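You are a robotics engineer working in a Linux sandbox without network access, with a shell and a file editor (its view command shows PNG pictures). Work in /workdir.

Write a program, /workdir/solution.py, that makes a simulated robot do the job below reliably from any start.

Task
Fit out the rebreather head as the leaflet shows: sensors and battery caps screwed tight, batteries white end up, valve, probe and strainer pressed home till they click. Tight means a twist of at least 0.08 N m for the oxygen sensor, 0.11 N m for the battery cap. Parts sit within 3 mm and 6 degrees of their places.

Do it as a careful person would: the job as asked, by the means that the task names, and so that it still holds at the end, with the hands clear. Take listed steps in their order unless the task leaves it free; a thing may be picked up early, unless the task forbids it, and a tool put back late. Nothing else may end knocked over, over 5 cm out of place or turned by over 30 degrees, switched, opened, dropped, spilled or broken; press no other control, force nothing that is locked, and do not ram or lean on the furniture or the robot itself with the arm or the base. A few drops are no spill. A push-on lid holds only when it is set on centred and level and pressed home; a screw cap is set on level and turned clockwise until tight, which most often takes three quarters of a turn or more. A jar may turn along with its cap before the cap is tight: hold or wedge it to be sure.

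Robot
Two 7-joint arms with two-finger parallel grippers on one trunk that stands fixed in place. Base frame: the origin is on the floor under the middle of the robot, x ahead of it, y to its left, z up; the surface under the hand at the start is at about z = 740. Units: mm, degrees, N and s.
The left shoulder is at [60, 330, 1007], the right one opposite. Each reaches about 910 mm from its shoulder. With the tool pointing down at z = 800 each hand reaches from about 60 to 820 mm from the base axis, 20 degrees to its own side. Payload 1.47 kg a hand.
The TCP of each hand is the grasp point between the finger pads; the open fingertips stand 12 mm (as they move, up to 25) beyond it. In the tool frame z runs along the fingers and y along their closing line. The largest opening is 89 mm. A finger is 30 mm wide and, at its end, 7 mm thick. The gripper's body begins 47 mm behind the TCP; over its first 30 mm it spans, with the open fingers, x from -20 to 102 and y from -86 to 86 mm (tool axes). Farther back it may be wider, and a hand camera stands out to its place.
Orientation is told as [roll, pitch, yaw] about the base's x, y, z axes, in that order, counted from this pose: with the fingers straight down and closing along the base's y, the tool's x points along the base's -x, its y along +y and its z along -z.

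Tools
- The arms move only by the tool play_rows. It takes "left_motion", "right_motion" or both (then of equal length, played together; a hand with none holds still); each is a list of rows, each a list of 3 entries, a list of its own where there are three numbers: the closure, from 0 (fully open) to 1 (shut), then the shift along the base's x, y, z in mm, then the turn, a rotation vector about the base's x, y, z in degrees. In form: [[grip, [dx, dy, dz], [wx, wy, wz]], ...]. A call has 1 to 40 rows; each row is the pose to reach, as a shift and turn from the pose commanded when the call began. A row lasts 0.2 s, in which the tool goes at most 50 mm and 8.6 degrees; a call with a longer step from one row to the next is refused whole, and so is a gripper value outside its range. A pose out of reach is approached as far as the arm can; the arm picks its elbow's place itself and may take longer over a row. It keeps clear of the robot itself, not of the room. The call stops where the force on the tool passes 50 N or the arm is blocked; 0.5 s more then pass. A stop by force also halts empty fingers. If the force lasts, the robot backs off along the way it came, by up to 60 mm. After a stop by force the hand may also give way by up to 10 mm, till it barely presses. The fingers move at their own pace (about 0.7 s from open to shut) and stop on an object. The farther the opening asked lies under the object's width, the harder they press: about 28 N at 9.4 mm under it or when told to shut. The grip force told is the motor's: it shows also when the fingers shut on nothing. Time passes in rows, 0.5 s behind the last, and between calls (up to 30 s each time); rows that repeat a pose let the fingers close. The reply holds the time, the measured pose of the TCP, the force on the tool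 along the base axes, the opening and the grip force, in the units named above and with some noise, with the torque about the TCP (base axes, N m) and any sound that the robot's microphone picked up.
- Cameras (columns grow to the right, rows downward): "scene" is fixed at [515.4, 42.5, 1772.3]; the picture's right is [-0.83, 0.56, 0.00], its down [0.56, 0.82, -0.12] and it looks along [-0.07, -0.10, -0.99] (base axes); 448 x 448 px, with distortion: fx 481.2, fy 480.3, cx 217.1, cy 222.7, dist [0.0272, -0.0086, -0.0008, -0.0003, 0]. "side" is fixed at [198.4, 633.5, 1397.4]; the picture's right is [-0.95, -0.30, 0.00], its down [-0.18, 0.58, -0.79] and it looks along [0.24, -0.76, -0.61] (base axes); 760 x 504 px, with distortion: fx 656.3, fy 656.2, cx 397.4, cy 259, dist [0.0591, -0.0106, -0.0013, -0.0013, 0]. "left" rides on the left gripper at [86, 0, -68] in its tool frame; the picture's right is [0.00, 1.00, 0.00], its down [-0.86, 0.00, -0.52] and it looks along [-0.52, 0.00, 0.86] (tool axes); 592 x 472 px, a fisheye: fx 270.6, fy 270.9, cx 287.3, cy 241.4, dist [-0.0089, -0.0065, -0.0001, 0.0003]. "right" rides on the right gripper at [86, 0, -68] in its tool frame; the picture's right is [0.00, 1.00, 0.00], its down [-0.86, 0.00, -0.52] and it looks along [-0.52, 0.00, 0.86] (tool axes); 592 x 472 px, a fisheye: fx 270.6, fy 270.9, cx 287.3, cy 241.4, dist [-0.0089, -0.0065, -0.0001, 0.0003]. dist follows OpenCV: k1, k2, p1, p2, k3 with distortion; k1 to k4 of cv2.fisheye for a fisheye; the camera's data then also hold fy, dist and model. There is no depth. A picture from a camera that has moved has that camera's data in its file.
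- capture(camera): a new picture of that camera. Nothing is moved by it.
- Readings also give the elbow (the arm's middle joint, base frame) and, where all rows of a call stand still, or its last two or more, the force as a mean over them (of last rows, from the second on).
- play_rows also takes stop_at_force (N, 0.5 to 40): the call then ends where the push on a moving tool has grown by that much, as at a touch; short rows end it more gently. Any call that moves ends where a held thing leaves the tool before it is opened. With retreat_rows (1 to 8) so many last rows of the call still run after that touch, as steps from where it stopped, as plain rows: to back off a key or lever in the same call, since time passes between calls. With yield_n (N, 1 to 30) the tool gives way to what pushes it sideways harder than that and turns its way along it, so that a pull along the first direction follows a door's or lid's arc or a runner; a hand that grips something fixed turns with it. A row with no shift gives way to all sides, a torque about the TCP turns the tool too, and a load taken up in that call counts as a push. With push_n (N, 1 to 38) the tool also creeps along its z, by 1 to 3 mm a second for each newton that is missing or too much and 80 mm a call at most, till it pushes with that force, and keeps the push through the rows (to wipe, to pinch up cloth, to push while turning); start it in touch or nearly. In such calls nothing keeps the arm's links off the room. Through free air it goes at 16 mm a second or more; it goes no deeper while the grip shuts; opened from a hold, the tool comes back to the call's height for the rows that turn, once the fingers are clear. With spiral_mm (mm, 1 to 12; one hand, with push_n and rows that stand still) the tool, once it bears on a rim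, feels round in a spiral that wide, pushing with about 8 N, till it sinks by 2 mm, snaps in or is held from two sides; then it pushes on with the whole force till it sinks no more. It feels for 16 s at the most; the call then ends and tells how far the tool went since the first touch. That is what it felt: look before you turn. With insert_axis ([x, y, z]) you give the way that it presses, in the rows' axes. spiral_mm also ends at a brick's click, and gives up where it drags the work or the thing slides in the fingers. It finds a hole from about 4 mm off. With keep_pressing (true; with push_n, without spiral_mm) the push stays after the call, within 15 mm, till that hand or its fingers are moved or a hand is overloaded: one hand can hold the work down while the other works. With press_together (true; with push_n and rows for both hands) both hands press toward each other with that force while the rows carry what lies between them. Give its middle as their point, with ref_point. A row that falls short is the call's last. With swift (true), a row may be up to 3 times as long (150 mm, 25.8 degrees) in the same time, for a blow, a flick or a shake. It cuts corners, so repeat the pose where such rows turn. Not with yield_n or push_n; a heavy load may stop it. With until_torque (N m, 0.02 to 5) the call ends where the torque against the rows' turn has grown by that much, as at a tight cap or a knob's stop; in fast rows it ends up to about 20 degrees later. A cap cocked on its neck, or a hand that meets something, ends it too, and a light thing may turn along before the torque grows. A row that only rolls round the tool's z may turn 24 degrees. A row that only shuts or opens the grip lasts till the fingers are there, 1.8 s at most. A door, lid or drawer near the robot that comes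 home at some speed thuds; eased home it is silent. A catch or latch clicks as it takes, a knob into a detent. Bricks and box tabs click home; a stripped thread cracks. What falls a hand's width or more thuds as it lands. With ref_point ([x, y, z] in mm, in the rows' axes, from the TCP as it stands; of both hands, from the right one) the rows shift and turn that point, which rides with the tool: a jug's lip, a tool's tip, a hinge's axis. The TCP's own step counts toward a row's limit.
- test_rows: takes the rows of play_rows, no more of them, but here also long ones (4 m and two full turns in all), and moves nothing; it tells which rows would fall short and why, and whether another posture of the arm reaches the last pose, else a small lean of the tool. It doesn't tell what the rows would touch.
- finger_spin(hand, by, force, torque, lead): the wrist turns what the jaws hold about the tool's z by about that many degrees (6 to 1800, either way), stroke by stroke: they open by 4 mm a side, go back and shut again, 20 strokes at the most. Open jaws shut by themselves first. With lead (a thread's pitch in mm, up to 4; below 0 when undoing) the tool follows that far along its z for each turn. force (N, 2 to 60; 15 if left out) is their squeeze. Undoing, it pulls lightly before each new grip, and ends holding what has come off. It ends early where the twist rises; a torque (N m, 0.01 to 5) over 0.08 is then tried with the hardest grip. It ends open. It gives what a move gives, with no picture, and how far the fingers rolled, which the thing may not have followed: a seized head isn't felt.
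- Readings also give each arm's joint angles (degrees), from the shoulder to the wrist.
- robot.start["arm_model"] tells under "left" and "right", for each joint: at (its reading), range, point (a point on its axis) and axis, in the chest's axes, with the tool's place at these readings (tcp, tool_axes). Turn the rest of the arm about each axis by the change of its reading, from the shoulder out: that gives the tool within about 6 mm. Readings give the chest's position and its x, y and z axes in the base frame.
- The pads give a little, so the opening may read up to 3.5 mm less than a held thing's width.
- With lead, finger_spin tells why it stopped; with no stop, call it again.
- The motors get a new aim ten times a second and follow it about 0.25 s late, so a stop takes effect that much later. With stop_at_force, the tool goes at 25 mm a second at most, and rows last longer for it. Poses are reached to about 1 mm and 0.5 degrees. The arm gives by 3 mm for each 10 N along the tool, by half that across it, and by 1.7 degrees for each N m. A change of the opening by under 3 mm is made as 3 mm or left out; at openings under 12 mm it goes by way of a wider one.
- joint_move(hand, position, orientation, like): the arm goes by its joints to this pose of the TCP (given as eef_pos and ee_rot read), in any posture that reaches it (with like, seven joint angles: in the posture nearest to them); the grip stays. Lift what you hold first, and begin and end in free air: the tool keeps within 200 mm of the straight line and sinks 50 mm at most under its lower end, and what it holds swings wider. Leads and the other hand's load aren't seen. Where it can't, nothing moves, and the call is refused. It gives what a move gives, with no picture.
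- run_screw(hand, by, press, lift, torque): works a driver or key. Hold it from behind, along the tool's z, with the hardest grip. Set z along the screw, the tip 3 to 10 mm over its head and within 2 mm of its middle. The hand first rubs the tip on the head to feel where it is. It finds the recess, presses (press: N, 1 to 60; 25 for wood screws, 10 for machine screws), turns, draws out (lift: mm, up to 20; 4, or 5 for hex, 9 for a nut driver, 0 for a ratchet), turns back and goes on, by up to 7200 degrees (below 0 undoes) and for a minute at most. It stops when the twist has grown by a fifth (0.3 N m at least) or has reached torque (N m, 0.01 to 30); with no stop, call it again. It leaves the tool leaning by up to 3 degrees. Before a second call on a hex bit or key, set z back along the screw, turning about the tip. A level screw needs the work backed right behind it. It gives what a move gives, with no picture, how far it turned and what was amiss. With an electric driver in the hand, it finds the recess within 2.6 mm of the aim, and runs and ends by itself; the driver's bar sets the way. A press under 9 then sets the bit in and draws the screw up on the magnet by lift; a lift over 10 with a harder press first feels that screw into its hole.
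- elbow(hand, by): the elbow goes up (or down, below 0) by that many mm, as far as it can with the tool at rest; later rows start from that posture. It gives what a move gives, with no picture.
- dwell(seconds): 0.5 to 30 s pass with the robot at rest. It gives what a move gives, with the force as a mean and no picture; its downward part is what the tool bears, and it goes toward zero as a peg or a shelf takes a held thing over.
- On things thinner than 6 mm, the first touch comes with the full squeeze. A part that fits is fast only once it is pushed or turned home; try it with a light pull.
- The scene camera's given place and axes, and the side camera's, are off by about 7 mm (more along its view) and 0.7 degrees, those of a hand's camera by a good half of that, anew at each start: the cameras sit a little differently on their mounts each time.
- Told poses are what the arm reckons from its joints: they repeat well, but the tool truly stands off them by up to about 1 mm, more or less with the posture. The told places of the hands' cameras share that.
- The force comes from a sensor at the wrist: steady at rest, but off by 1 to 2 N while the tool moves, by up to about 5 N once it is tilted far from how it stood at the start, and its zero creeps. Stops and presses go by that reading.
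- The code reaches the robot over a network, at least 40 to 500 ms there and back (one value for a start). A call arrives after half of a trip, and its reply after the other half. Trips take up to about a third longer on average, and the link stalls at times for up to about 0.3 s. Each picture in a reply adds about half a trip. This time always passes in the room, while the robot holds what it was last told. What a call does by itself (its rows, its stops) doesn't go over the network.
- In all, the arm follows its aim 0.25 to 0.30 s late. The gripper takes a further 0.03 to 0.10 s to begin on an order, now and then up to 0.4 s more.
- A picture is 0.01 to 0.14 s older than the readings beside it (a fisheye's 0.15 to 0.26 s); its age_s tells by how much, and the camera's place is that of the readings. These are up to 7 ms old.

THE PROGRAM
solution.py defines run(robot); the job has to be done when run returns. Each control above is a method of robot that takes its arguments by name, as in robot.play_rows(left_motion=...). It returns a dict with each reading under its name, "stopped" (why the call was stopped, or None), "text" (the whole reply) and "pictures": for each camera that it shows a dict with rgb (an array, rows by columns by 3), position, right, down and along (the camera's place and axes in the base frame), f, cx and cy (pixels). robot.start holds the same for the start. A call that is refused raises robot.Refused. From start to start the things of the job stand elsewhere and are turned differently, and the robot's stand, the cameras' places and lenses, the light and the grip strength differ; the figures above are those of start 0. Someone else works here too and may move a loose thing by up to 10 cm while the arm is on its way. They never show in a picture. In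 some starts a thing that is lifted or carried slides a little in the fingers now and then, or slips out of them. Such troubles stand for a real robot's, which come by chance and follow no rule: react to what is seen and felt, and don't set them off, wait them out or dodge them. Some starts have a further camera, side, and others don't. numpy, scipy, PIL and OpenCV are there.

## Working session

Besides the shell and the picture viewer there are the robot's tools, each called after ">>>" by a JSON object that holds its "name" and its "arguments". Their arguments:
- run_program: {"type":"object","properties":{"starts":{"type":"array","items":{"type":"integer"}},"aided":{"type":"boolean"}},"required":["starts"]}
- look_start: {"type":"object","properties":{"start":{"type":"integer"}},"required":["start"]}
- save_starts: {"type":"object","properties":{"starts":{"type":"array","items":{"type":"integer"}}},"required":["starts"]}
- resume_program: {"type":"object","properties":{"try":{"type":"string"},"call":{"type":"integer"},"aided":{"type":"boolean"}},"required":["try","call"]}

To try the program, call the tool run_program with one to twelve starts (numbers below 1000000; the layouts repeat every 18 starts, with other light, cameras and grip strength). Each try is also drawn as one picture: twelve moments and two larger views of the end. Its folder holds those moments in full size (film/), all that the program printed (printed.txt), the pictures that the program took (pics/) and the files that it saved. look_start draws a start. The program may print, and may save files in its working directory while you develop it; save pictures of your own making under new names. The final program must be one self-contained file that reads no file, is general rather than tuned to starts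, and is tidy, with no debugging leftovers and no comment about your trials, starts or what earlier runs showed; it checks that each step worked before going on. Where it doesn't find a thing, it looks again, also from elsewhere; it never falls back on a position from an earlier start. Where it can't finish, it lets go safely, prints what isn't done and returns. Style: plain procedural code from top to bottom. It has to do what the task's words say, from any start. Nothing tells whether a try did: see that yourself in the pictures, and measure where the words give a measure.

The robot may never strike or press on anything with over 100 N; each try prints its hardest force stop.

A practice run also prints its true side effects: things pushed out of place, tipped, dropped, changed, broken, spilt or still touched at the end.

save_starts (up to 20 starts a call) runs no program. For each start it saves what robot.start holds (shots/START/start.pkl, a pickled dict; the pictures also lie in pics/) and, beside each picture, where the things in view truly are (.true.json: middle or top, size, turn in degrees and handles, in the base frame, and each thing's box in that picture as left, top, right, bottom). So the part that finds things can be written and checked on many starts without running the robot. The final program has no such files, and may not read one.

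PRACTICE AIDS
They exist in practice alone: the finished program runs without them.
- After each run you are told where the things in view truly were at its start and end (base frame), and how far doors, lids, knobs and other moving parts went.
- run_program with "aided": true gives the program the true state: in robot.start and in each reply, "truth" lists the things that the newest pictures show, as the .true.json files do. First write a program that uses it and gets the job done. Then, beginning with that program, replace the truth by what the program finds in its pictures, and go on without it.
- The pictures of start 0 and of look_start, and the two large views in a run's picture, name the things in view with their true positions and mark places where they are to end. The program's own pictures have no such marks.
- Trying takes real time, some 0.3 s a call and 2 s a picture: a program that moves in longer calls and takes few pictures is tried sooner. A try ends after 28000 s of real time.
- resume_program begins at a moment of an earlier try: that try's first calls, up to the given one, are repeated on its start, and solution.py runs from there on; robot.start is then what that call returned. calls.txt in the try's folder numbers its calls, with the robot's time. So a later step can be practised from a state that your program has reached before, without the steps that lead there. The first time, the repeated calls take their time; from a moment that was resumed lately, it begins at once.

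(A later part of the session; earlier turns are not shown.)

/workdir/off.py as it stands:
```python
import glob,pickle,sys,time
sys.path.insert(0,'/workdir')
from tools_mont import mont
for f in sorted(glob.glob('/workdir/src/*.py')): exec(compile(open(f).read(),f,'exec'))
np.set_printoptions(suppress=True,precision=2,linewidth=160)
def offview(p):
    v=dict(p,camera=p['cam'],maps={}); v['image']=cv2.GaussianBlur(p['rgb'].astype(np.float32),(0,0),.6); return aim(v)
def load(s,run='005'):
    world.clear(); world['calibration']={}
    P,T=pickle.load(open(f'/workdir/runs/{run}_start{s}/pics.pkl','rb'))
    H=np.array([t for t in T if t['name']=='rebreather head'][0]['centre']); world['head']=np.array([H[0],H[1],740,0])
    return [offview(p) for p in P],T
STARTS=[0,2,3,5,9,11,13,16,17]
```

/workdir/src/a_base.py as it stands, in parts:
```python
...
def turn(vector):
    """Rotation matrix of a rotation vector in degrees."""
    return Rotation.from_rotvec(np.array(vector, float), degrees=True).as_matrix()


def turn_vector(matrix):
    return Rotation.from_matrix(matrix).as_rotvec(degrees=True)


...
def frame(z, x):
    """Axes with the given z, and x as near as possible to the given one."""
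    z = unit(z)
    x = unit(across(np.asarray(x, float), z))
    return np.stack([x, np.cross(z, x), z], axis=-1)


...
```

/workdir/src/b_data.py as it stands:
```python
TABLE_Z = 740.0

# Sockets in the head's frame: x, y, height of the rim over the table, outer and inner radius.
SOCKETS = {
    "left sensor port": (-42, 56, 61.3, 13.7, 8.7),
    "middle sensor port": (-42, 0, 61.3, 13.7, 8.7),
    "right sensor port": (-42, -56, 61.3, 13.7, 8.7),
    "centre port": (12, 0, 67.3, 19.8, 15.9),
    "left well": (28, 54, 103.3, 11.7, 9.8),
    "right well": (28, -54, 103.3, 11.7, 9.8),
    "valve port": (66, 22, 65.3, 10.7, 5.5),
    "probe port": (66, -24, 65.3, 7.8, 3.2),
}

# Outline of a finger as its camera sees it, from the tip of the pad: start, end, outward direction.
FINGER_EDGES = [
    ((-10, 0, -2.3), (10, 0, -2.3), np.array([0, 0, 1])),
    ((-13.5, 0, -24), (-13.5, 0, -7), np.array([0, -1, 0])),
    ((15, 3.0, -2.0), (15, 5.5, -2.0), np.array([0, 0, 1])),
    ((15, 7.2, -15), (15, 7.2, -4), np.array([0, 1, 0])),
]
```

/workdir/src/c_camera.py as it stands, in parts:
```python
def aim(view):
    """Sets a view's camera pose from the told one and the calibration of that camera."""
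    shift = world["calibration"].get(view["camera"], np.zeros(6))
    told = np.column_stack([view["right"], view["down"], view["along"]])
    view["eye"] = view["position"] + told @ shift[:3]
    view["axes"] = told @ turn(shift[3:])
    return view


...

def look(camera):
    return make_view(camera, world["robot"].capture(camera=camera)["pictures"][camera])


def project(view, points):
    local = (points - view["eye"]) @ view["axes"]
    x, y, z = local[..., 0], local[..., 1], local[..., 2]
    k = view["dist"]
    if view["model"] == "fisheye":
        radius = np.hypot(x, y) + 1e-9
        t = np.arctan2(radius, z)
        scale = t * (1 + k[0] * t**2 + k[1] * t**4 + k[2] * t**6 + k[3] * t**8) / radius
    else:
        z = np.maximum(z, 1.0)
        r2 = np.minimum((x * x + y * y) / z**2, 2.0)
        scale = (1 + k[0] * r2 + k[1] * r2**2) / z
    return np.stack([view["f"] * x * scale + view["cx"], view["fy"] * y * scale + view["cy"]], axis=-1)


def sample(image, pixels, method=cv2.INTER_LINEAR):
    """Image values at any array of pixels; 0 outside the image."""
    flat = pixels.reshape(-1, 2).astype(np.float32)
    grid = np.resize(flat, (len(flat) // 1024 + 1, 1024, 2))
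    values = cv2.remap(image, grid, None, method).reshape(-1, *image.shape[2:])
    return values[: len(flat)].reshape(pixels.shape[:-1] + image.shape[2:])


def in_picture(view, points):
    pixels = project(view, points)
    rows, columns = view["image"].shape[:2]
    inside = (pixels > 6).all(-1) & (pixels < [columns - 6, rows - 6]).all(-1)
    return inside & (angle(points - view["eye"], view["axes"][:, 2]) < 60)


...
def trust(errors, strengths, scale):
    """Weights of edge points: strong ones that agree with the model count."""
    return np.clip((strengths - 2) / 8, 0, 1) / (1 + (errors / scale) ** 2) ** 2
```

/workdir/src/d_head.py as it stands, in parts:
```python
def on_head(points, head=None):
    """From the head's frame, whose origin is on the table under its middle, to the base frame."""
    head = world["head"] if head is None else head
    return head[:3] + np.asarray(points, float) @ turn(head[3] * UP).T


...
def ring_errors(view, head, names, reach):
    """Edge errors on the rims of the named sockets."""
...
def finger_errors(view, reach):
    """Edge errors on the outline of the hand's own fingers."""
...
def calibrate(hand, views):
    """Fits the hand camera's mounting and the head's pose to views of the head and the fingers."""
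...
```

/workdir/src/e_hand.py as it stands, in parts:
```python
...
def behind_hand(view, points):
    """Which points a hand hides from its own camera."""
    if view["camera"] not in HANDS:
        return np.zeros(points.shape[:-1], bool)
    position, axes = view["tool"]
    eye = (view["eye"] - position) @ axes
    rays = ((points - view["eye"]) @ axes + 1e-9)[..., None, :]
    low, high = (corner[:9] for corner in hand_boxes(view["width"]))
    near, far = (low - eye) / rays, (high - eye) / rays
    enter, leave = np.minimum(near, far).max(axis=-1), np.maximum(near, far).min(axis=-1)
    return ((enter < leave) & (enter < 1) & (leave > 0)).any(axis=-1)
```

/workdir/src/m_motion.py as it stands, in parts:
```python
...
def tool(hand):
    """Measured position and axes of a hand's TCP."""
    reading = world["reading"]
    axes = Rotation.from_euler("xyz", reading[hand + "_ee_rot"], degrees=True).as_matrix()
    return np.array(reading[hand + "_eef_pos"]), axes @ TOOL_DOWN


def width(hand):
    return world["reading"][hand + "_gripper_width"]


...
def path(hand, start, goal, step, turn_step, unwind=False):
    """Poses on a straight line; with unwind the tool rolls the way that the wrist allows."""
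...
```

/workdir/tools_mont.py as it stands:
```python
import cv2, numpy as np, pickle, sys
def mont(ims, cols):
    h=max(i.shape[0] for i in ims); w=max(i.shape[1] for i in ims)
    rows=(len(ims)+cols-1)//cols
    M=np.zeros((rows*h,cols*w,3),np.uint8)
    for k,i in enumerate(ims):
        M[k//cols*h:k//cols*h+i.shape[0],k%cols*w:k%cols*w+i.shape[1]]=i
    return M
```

```bash
cd /workdir; cat > /tmp/c.py <<'E'
exec(open('/workdir/off.py').read())
R=[];D=[]
for s in STARTS:
    V,T=load(s)
    for h in HANDS:
        L=[v for v in V if v['camera']==h and v['tag']=='cal']
        head,m=calibrate(h,L); c0=world['calibration'][h].copy()
        L=[v for v in V if v['camera']==h]
        for it in range(6):
            rows=[np.diag([0,0,0,1,1,1])];vals=[-(world['calibration'][h]-c0)*[0,0,0,1,1,1]]
            for view in map(aim,L):
                points,errors,slopes,found=finger_errors(view,2)
                w=trust(errors,found,1.)**.5
                rows.append(np.hstack([-slopes@view['axes'],np.radians(np.cross(slopes,points-view['eye'])@view['axes'])])*w[:,None]); vals.append(errors*w)
            world['calibration'][h]+=np.linalg.lstsq(np.vstack(rows),np.concatenate(vals))[0]
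        fe=np.array([np.where(e[3]>8,e[1],np.nan) for e in [finger_errors(aim(v),2) for v in L]]).reshape(len(L),2,4,10)
        print(s,h,world['calibration'][h]-c0,np.nanmedian(fe,axis=(0,3)).ravel(),np.nanstd(np.nanmedian(fe,axis=3),0).mean().round(2),L[0]['width'])
        R.append(np.nanmedian(fe,axis=(0))); D.append(world['calibration'][h]-c0)
print(np.mean(R,0),np.mean(D,0),np.std(D,0))
E
python3 /tmp/c.py 2>/dev/null
```

```text
0 left [ 2.28 -0.23  0.34 -0.15 -0.91  0.2 ] [ 0.05  0.72 -0.05  0.49 -0.02 -0.37  0.14 -0.23] 1.03 88.7
0 right [ 0.24 -2.91  1.19 -1.52 -0.17  0.02] [ 0.17  0.67 -0.07  0.58  0.13  0.26 -0.19  0.37] 0.58 88.7
2 left [ 2.32  0.42  0.    0.31 -0.82  0.55] [ 0.06  0.47 -0.27  0.6  -0.28 -0.09  0.59 -0.44] 0.94 88.8
2 right [-0.41 -2.45  0.52 -1.31  0.11 -0.1 ] [ 0.16  0.72 -0.13  0.81  0.02  0.51  0.05  0.74] 0.7 88.8
3 left [ 2.83  0.62  0.26  0.34 -1.28  0.15] [-0.12  0.65 -0.01  0.02 -0.52  0.38  0.28 -0.33] 1.02 88.8
3 right [ 1.19 -3.08  1.14 -1.79 -0.49  0.16] [ 0.3   0.62 -0.12  0.49  0.14  0.53 -0.06  0.34] 0.69 88.8
5 left [-1.05 -1.85  0.67 -0.96  0.26 -0.34] [ 0.08  0.57 -0.11  0.39  0.11  0.53 -0.21  0.38] 0.93 88.7
5 right [ 0.61 -3.26  1.08 -1.82 -0.35  0.03] [ 0.17  1.06 -0.05  0.4  -0.03  0.81 -0.04  0.57] 0.8 88.7
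9 left [-3.77 -1.9   0.1  -0.93  1.51 -0.28] [ 0.14  0.44 -0.02 -0.2   0.16  0.76 -0.17  0.31] 1.1 88.7
9 right [ 1.08 -2.57  1.02 -1.4  -0.45  0.05] [ 0.19  0.56 -0.06  0.38  0.08  0.44 -0.25  0.33] 0.69 88.7
11 left [-0.76 -1.04 -0.22 -0.49  0.39  0.19] [-0.13 -0.1   0.02  0.02 -0.    0.84 -0.05  0.11] 1.05 88.8
11 right [-0.3  -1.83  0.79 -1.05  0.15  0.04] [ 0.32  0.39 -0.    0.55  0.21  0.16 -0.18  0.2 ] 0.81 88.8
13 left [ 0.25 -1.04 -0.03 -0.56 -0.01  0.13] [ 0.    0.48  0.14  0.12  0.4   0.27 -0.05  0.12] 0.89 88.8
13 right [ 0.46 -3.17  1.25 -1.78 -0.21  0.08] [ 0.21  0.55 -0.13  0.48  0.16  0.55  0.02  0.42] 0.62 88.8
16 left [ 3.24  1.18 -0.26  0.6  -1.46  0.36] [ 0.07 -1.32 -0.32  0.03  0.58 -0.25  0.01 -0.28] 1.14 88.8
16 right [ 0.09 -4.31  1.78 -2.36 -0.03  0.05] [ 0.14  0.6  -0.04  1.01  0.17  0.58 -0.15  0.69] 0.82 88.8
17 left [-1.12 -2.63  0.48 -1.28  0.45  0.08] [ 0.18  0.04 -0.27  0.26  0.53  0.26  0.09  0.62] 1.01 88.9
17 right [-0.13 -2.37  1.3  -1.47  0.02  0.05] [ 0.18  0.91 -0.11  0.42  0.21  0.7  -0.1   0.83] 0.83 88.9
[[[-0.18 -0.09 -0.05  0.04  0.09  0.14  0.23  0.33  0.37  0.38]
  [ 0.37  0.39  0.43  0.5   0.48  0.47  0.47  0.53  0.55  0.47]
  [-0.17 -0.13 -0.09 -0.1  -0.1  -0.07 -0.05 -0.06 -0.05 -0.06]
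  [ 0.51  0.46  0.45  0.43  0.41  0.39  0.4   0.29  0.26  0.19]]

 [[-0.08 -0.01  0.06  0.09  0.12  0.15  0.17  0.18  0.2   0.3 ]
  [ 0.34  0.3   0.41  0.45  0.37  0.4   0.44  0.4   0.49  0.53]
  [-0.06 -0.04 -0.04 -0.01 -0.02 -0.04 -0.   -0.04 -0.02 -0.03]
  [ 0.41  0.43  0.36  0.33  0.31  0.23  0.2   0.16  0.12  0.07]]] [ 0.39 -1.8   0.63 -0.98 -0.18  0.08] [1.62 1.46 0.58 0.81 0.67 0.2 ]
```

```bash
cd /workdir; cat > /tmp/c.py <<'E'
exec(open('/workdir/off.py').read())
for s in (0,9):
    V,T=load(s)
    for h in HANDS:
        L=[v for v in V if v['camera']==h]
        X=[]
        for v in L:
            p,R=v['tool']; A=np.column_stack([v['right'],v['down'],v['along']])
            X.append(np.r_[(v['position']-p)@R,turn_vector(R.T@A@frame([-.517,0,.856],[0,1,0]).T),v['age_s']])
        X=np.array(X); print(s,h,X.mean(0),X.std(0))
        if s==9 and h=='left': print(X[:8])
    
E
python3 /tmp/c.py 2>/dev/null
```

```text
0 left [ 86.73  -0.28 -67.92   0.    -0.02   0.01   0.17] [0.45 1.06 0.23 0.05 0.05 0.1  0.01]
0 right [ 86.56  -0.06 -68.55  -0.01  -0.02   0.     0.2 ] [0.35 0.24 0.17 0.03 0.03 0.06 0.01]
9 left [ 86.38  -0.39 -68.12  -0.03  -0.06   0.06   0.24] [0.9  1.14 0.65 0.13 0.09 0.1  0.01]
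[[ 86.5    1.2  -68.2   -0.06  -0.03  -0.01   0.25]
 [ 86.08   0.98 -68.51   0.05  -0.13   0.13   0.23]
 [ 85.11   0.18 -69.8    0.04  -0.18   0.09   0.24]
 [ 85.35  -0.47 -66.95  -0.08  -0.07   0.01   0.24]
 [ 86.22  -0.28 -67.55   0.09   0.04   0.16   0.23]
 [ 87.92   0.68 -67.85  -0.07   0.01   0.11   0.23]
 [ 87.58  -1.66 -69.05   0.05  -0.03   0.02   0.25]
 [ 86.85  -1.09 -67.9    0.     0.05   0.08   0.23]]
9 right [ 86.72  -0.19 -68.97  -0.    -0.     0.04   0.18] [0.39 0.64 0.41 0.12 0.06 0.1  0.01]
```

```bash
cd /workdir; python3 - <<'E'
s=open('src/c_camera.py').read()
old=s[s.index('def aim(view):'):s.index('def look(camera):')]
new='''def told_axes(picture):
    return np.column_stack([picture["right"], picture["down"], picture["along"]])


def aim(view):
    """Sets a view's camera pose from the told one and the calibration of that camera."""
    shift = world["calibration"].get(view["camera"], np.zeros(6))
    view["eye"] = view["position"] + told_axes(view) @ shift[:3]
    view["axes"] = told_axes(view) @ turn(shift[3:])
    return view


def make_view(camera, picture):
    view = dict(picture, camera=camera, maps={})
    view["image"] = cv2.GaussianBlur(picture["rgb"].astype(np.float32), (0, 0), 0.6)
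    if camera in HANDS:
        offset, axes = world["mount"][camera]
        view["tool"] = picture["position"] + told_axes(picture) @ offset, told_axes(picture) @ axes
        view["width"] = width(camera)
    return aim(view)


'''
open('src/c_camera.py','w').write(s.replace(old,new))
s=open('off.py').read()
s=s.replace("return aim(v)","o,a=MOUNT; v['tool']=(p['position']+told_axes(p)@o,told_axes(p)@a); return aim(v)")
s=s.replace("def offview","_A=frame([-.5168,0,.8561],[0,1,0]); MOUNT=(-np.array([86.45,0,-68.35])@_A,_A.T)\ndef offview")
open('off.py','w').write(s)
E
cat > /tmp/d.py <<'E'
exec(open('/workdir/off.py').read())
X=[]
for s in range(18):
    S=pickle.load(open(f'shots/{s}/start.pkl','rb')); world['reading']=S
    for h in HANDS:
        p,R=tool(h); v=S['pictures'][h]; X.append(np.r_[(v['position']-p)@R,turn_vector(R.T@told_axes(v)@_A.T)])
np.set_printoptions(precision=3); print(np.mean(X,0),np.std(X,0))
E
python3 /tmp/d.py
cat > /tmp/c.py <<'E'
exec(open('/workdir/off.py').read())
R=[];HH=[]
for s in STARTS:
    V,T=load(s)
    for h in HANDS:
        L=[v for v in V if v['camera']==h and v['tag']=='cal']
        t=time.time(); head,m=calibrate(h,L)
        fe=np.array([np.where(e[3]>8,e[1],np.nan) for e in [finger_errors(aim(v),2) for v in L]]).reshape(len(L),2,4,10)
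        per=[]
        for v in L:
            hd=head.copy()
            for _ in range(3):
                p,e,sl,f=ring_errors(v,hd,SOCKETS,3); w=trust(e,f,1)**.5
                hd[:3]+=np.linalg.lstsq(sl*w[:,None],e*w)[0]
            per.append(hd[:3]-world['head'][:3])
        if s in(0,3,9): print(s,h,world['calibration'][h],head-world['head'],round(m,2),np.nanmedian(fe,axis=(0,3)).ravel(),np.std(per,0),round(time.time()-t,1))
        R.append(np.nanmedian(fe,axis=(0,3)).ravel()); HH.append(per)
print(np.mean(R,0),np.std(R,0)); HH=np.array(HH); print(HH[0::2].mean(0),HH[1::2].mean(0),HH.mean((0,1)),HH.std(1).mean(0))
E
python3 /tmp/c.py 2>/dev/null
```

```text
[ 86.678  -0.05  -68.399   0.003  -0.003  -0.01 ] [0.41  0.613 0.431 0.062 0.067 0.062]
0 left [-3.08  1.65 -3.41  0.01 -0.03 -0.06] [ 0.73  1.66 -0.39  0.08] 0.93 [ 0.09  0.56 -0.08  0.62  0.14  0.6  -0.01  0.98] [0.9  0.54 0.7 ] 0.4
0 right [ 5.66 -1.14 -6.52 -0.1  -0.05 -0.61] [ 0.06  0.25 -0.46  0.12] 0.96 [ 0.12  0.67 -0.19  0.65  0.17  0.45 -0.13  0.47] [0.46 0.41 0.42] 0.4
3 left [-0.56  4.87 -1.08 -0.01  0.87 -0.2 ] [-1.27  1.01 -0.75  0.02] 0.93 [ 0.2   0.86 -0.16  0.71  0.1   0.84 -0.08  0.89] [0.32 0.36 0.2 ] 0.4
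3 right [-0.83 -0.9   3.03 -0.14  0.22  0.12] [-0.36  0.54 -0.79  0.16] 0.91 [ 0.31  0.63 -0.21  0.62  0.25  0.58 -0.21  0.52] [0.55 0.78 0.56] 0.4
9 left [ 0.1  -1.51  0.74 -0.07  0.29 -0.02] [ 0.99  1.42 -0.55 -0.02] 0.93 [ 0.25  0.56 -0.1   0.89  0.01  0.43 -0.06  1.21] [0.58 0.79 1.25] 0.4
9 right [ 0.07  1.34 -0.71 -0.16  0.37 -0.4 ] [ 1.27 -1.63  0.42 -0.28] 0.91 [ 0.11  0.51 -0.15  0.63  0.1   0.47 -0.09  0.54] [0.53 0.51 0.34] 0.4
[ 0.18  0.66 -0.11  0.68  0.12  0.56 -0.1   0.82] [0.08 0.13 0.06 0.22 0.08 0.12 0.06 0.34]
[[ 0.29  0.16 -0.34]
 [ 0.1   0.7  -1.19]
 [-0.17  0.39 -0.96]
 [ 0.25  0.88 -0.76]
 [ 0.02  0.28 -0.67]
 [-0.06  0.11 -0.71]] [[-0.13  0.47  0.06]
 [ 0.02 -0.07  0.21]
 [ 0.13 -0.12  0.23]
 [ 0.5  -0.22 -0.09]
 [ 0.08  0.08  0.18]
 [ 0.04 -0.06 -0.25]] [ 0.09  0.22 -0.36] [0.47 0.58 0.47]
```

```bash
cd /workdir; cat > /tmp/d.py <<'E'
exec(open('/workdir/off.py').read())
for s in (0,1):
    S=pickle.load(open(f'shots/{s}/start.pkl','rb')); 
    P=pickle.load(open(f'runs/004_start{s}/pics.pkl','rb'))
    for h in HANDS:
        for st,v in [(S,S['pictures'][h])]+[(p['state'],p) for p in P if p['cam']==h][::2]:
            world['reading']=st; p,R=tool(h); print(s,h,st[h+'_ee_rot'],(v['position']-p)@R,turn_vector(R.T@told_axes(v)@_A.T))
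E
python3 /tmp/d.py
```

```text
0 left [0.1, 0.0, 0.0] [ 86.7    0.82 -68.1 ] [-0.    0.04 -0.08]
0 left [-0.2, -58.7, -90.0] [ 87.08   0.26 -68.54] [ 0.05  0.02 -0.01]
0 left [-0.2, -58.7, -90.0] [ 86.91   0.16 -68.64] [ 0.05  0.03 -0.01]
0 left [-0.2, -58.7, -90.0] [ 86.91   0.16 -68.64] [ 0.05  0.02 -0.01]
0 left [-0.2, -58.7, -90.0] [ 86.91   0.16 -68.64] [ 0.05  0.02 -0.01]
0 left [55.0, -0.3, -180.0] [ 86.4   -0.37 -68.96] [-0.03  0.08 -0.01]
0 right [0.0, -0.1, 0.0] [ 86.68   0.2  -68.65] [ 0.06  0.03 -0.01]
0 right [0.1, 0.1, -89.8] [ 86.62   0.02 -68.75] [-0.01  0.01  0.02]
0 right [0.1, 0.1, -89.8] [ 86.62   0.02 -68.75] [-0.01  0.    0.02]
0 right [0.1, 0.1, -89.8] [ 86.62   0.02 -68.75] [-0.01  0.    0.02]
0 right [0.1, -35.1, 90.1] [ 86.12   0.41 -68.59] [ 0.03 -0.03  0.04]
1 left [0.0, 0.0, 0.0] [ 87.3  -0.1 -68.1] [0.03 0.06 0.01]
1 left [0.7, -59.0, -90.9] [ 86.68  -0.79 -67.97] [-0.   -0.02 -0.05]
1 left [0.7, -59.0, -90.8] [ 86.7   -0.71 -68.19] [ 0.08 -0.01 -0.01]
1 left [0.7, -59.0, -90.8] [ 86.7   -0.71 -68.19] [ 0.08 -0.01 -0.01]
1 left [0.7, -59.0, -90.8] [ 86.7   -0.71 -68.19] [ 0.08 -0.01 -0.  ]
1 left [54.9, 0.2, 180.0] [ 85.74   0.07 -68.25] [-0.11 -0.08 -0.03]
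1 right [0.0, 0.0, -0.1] [ 86.8    0.05 -68.5 ] [ 0.05  0.03 -0.05]
1 right [-0.1, -0.1, -89.5] [ 86.68   0.04 -68.35] [ 0.01 -0.05  0.03]
1 right [-0.1, -0.1, -89.5] [ 86.68   0.04 -68.35] [ 0.01 -0.06  0.03]
1 right [-0.1, -0.1, -89.5] [ 86.68  -0.06 -68.35] [ 0.02 -0.06  0.02]
1 right [0.2, -35.1, 89.6] [ 86.13   0.07 -68.23] [0.01 0.04 0.04]
```

```bash
cd /workdir; python3 - <<'E'
s=open('src/c_camera.py').read()
old=s[s.index('def told_axes(picture):'):s.index('def project(view')]
new='''def aim(view):
    """Sets a view's camera pose from the tool's pose and the camera's mounting."""
    position, axes = view["tool"]
    offset, tilt = world["mount"][view["hand"]]
    shift = world["calibration"][view["hand"]]
    view["eye"] = position + axes @ (offset + tilt @ shift[:3])
    view["axes"] = axes @ tilt @ turn(shift[3:])
    return view


def make_view(hand, picture):
    view = dict(picture, hand=hand, tool=tool(hand), width=width(hand), maps={})
    view["image"] = cv2.GaussianBlur(picture["rgb"].astype(np.float32), (0, 0), 0.6)
    return aim(view)


def look(hand):
    return make_view(hand, world["robot"].capture(camera=hand)["pictures"][hand])


'''
s=s.replace(old,new)
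old=s[s.index('    if view["model"] == "fisheye":'):s.index('    return np.stack([view["f"]')]
s=s.replace(old,'''    radius = np.hypot(x, y) + 1e-9
    t = np.arctan2(radius, z)
    t2 = t * t
    scale = t * (1 + t2 * (k[0] + t2 * (k[1] + t2 * (k[2] + t2 * k[3])))) / radius
''')
open('src/c_camera.py','w').write(s)
s=open('src/e_hand.py').read()
s=s.replace('''    if view["camera"] not in HANDS:
        return np.zeros(points.shape[:-1], bool)
''','')
open('src/e_hand.py','w').write(s)
s=open('src/b_data.py').read()
s=s.replace('61.3','61').replace('67.3','67').replace('103.3','103').replace('65.3','65')
s=s.replace('((-10, 0, -2.3), (10, 0, -2.3)','((-10, 0, -2.2), (10, 0, -2.2)').replace('(-13.5, 0, -24), (-13.5, 0, -7)','(-14.5, 0, -24), (-14.5, 0, -7)').replace('(15, 7.2, -15), (15, 7.2, -4)','(15, 7.5, -13), (15, 7.5, -4)')
open('src/b_data.py','w').write(s)
E
cat > off.py <<'E'
import glob,pickle,sys,time
sys.path.insert(0,'/workdir')
from tools_mont import mont
for f in sorted(glob.glob('/workdir/src/*.py')): exec(compile(open(f).read(),f,'exec'))
np.set_printoptions(suppress=True,precision=2,linewidth=160)
_A=frame([-.5168,0,.8561],[0,1,0]); _O=np.array([86.65,0,-68.4])
def offview(p):
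    v=dict(p,hand=p['cam'],maps={}); v['image']=cv2.GaussianBlur(p['rgb'].astype(np.float32),(0,0),.6)
    R=np.column_stack([p['right'],p['down'],p['along']])@_A.T; v['tool']=(p['position']-R@_O,R); return aim(v)
def load(s,run='005',cal=True):
    world.clear(); world['calibration']={h:np.zeros(6) for h in HANDS}; world['mount']={h:(_O,_A) for h in HANDS}; world['gain']={}
    P,T=pickle.load(open(f'/workdir/runs/{run}_start{s}/pics.pkl','rb'))
    H=np.array([t for t in T if t['name']=='rebreather head'][0]['centre']); world['head']=np.array([H[0],H[1],740,0])
    V=[offview(p) for p in P]
    if cal:
        for h in HANDS: calibrate(h,[v for v in V if v['hand']==h and v['tag']=='cal'])
        for v in V: aim(v)
    return V,T
STARTS=[0,2,3,5,9,11,13,16,17]
NAMES={'oxygen sensor':'sensor','battery':'battery','battery cap':'cap','centre tube':'tube','solenoid valve':'valve','temperature probe':'probe','strainer cap':'strainer','water trap sleeve':'sleeve','sensor contact bar':'bar'}
E
cat > /tmp/d.py <<'E'
exec(open('/workdir/off.py').read())
import collections
g=np.stack(np.meshgrid(np.arange(-160,110,8.),np.arange(-275,276,8.),[11.]),-1).reshape(-1,3); g=g[np.hypot(g[:,0],g[:,1])>110]
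tb=np.stack(np.meshgrid(np.arange(-160,110,8.),np.arange(290,420,8.),[0.]),-1).reshape(-1,3)
D=collections.defaultdict(list)
for s in STARTS:
    V,T=load(s); o=[]
    for v in V:
        X=on_head(g); ok=in_picture(v,X)&~behind_hand(v,X); b=np.median(sample(v['image'],project(v,X[ok])),0)
        o.append(b[1])
        if v is V[0]:
            X=on_head(tb); t=np.median(sample(v['image'],project(v,X)),0); print(s,b,t,b/t,end=' ')
        hsv=cv2.cvtColor(v['image']*np.float32(np.array([.72,.90,1])/b),cv2.COLOR_RGB2HSV)
        for t in T:
            if t['name']==v['tag'] and np.hypot(*(v['tool'][0]+v['tool'][1][:,0]*30-t['centre'])[:2])<8:
                c=np.array(t['centre']); r=t['size'][0]*.42
                if t['name']=='sensor contact bar': c=c+[0,13,6]; r=5
                uv=project(v,c+np.random.randn(300,3).clip(-1.5,1.5)/1.5*r*.7)
                D[t['name']].append(sample(hsv,uv,cv2.INTER_NEAREST))
    print(np.percentile(o,[0,50,100]))
for n,L in D.items():
    a=np.concatenate(L); 
    if n=='battery cap': a[:,0]=(a[:,0]+180)%360-180
    print(n,*[np.percentile(a[:,k],[3,15,50,85,97]) for k in range(3)])
E
python3 /tmp/d.py
```

```text
0 [121.94 154.03 173.1 ] [154.99 167.31 177.27] [0.79 0.92 0.98] [124.11 139.11 163.74]
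2 [136.34 160.92 173.57] [169.28 171.8  173.15] [0.81 0.94 1.  ] [127.12 155.77 185.52]
3 [135.44 170.2  187.72] [172.61 185.97 192.72] [0.78 0.92 0.97] [136.45 157.91 171.25]
5 [151.61 178.94 189.89] [196.33 201.49 201.41] [0.77 0.89 0.94] [128.63 150.18 178.94]
9 [153.27 165.94 166.85] [184.   170.44 159.87] [0.83 0.97 1.04] [124.05 156.87 227.18]
11 [126.94 149.95 149.73] [166.23 168.44 157.16] [0.76 0.89 0.95] [122.2  141.45 174.17]
13 [133.88 158.95 176.59] [168.09 170.48 177.65] [0.8  0.93 0.99] [122.05 137.58 160.02]
16 [141.21 172.46 196.12] [170.96 178.64 188.25] [0.83 0.97 1.04] [120.09 152.23 185.24]
17 [130.97 153.04 154.03] [162.78 163.9  157.42] [0.8  0.93 0.98] [127.09 151.14 176.35]
sensor contact bar [103.03 145.77 148.22 150.61 152.41] [0.39 0.47 0.49 0.52 0.54] [0.64 0.68 0.72 0.76 0.86]
centre tube [199.85 208.57 212.86 217.34 223.2 ] [0.1  0.14 0.19 0.25 0.35] [0.11 0.16 0.71 0.82 0.91]
water trap sleeve [ 44.88  50.22  53.19 198.75 204.84] [0.04 0.15 0.41 0.79 0.89] [0.23 0.29 0.42 0.99 1.24]
oxygen sensor [179.16 185.89 198.32 211.34 234.54] [0.02 0.04 0.09 0.63 0.74] [0.73 0.85 1.2  1.41 1.53]
battery [182.81 195.49 217.55 220.28 222.59] [0.06 0.09 0.39 0.68 0.76] [0.62 0.75 0.94 1.07 1.16]
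battery cap [1.16 1.65 2.24 3.03 3.51] [0.58 0.64 0.74 0.79 0.83] [0.57 0.69 1.05 1.49 1.58]
solenoid valve [ 44.22  53.32 215.19 220.37 225.5 ] [0.06 0.11 0.15 0.28 0.54] [0.26 0.31 0.41 0.58 1.2 ]
temperature probe [20.28 21.13 22.85 23.95 24.56] [0.63 0.68 0.74 0.8  0.82] [1.02 1.09 1.24 1.3  1.37]
strainer cap [218.57 219.19 219.95 221.   221.82] [0.59 0.61 0.68 0.76 0.8 ] [0.58 0.79 1.09 1.31 1.42]
```

```bash
cd /workdir; ls -la . src runs | head -80
```

```text
.:
total 100
drwxr-xr-x  9 agent agent  4096 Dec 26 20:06 .
drwxr-xr-x 22 root  root   4096 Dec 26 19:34 ..
drwxr-xr-x  2 agent agent  4096 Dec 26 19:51 __pycache__
-rw-r--r--  1 agent agent  4318 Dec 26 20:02 ba_head.py
-rw-r--r--  1 agent agent  1213 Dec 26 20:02 calib0.pkl
-rw-r--r--  1 agent agent  2564 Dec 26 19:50 dev.py
-rw-r--r--  1 agent agent  1318 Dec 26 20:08 off.py
drwxr-xr-x  2 agent agent  4096 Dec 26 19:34 pics
-rw-r--r--  1 agent agent 18864 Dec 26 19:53 ps.log
drwxr-xr-x 15 agent agent  4096 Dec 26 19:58 runs
drwxr-xr-x 20 agent agent  4096 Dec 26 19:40 shots
-rw-r--r--  1 agent agent  2621 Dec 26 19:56 solution.py
drwxr-xr-x  2 agent agent  4096 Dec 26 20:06 src
drwxr-xr-x  3 agent agent  4096 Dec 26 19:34 start0
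-rw-r--r--  1 agent agent  2278 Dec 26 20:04 tools_cam.py
-rw-r--r--  1 agent agent   318 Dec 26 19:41 tools_mont.py
-rw-r--r--  1 agent agent   364 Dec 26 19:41 tools_truth.py
drwxr-xr-x  2 agent agent  4096 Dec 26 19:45 v

runs:
total 60
drwxr-xr-x 15 agent agent 4096 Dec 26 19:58 .
drwxr-xr-x  9 agent agent 4096 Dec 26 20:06 ..
drwxr-xr-x  3 agent agent 4096 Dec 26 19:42 002_start9
drwxr-xr-x  4 agent agent 4096 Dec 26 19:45 003_start0
drwxr-xr-x  4 agent agent 4096 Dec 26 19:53 004_start0
drwxr-xr-x  4 agent agent 4096 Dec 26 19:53 004_start1
drwxr-xr-x  4 agent agent 4096 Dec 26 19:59 005_start0
drwxr-xr-x  4 agent agent 4096 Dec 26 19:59 005_start11
drwxr-xr-x  4 agent agent 4096 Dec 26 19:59 005_start13
drwxr-xr-x  4 agent agent 4096 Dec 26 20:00 005_start16
drwxr-xr-x  4 agent agent 4096 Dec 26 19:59 005_start17
drwxr-xr-x  4 agent agent 4096 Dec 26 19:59 005_start2
drwxr-xr-x  4 agent agent 4096 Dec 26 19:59 005_start3
drwxr-xr-x  4 agent agent 4096 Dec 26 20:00 005_start5
drwxr-xr-x  4 agent agent 4096 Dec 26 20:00 005_start9

src:
total 36
drwxr-xr-x 2 agent agent 4096 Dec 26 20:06 .
drwxr-xr-x 9 agent agent 4096 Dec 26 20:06 ..
-rw-r--r-- 1 agent agent 1417 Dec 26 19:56 a_base.py
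-rw-r--r-- 1 agent agent  856 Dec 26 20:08 b_data.py
-rw-r--r-- 1 agent agent 3728 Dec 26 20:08 c_camera.py
-rw-r--r-- 1 agent agent 5158 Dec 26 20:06 d_head.py
-rw-r--r-- 1 agent agent 1548 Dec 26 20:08 e_hand.py
-rw-r--r-- 1 agent agent 3782 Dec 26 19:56 m_motion.py
```

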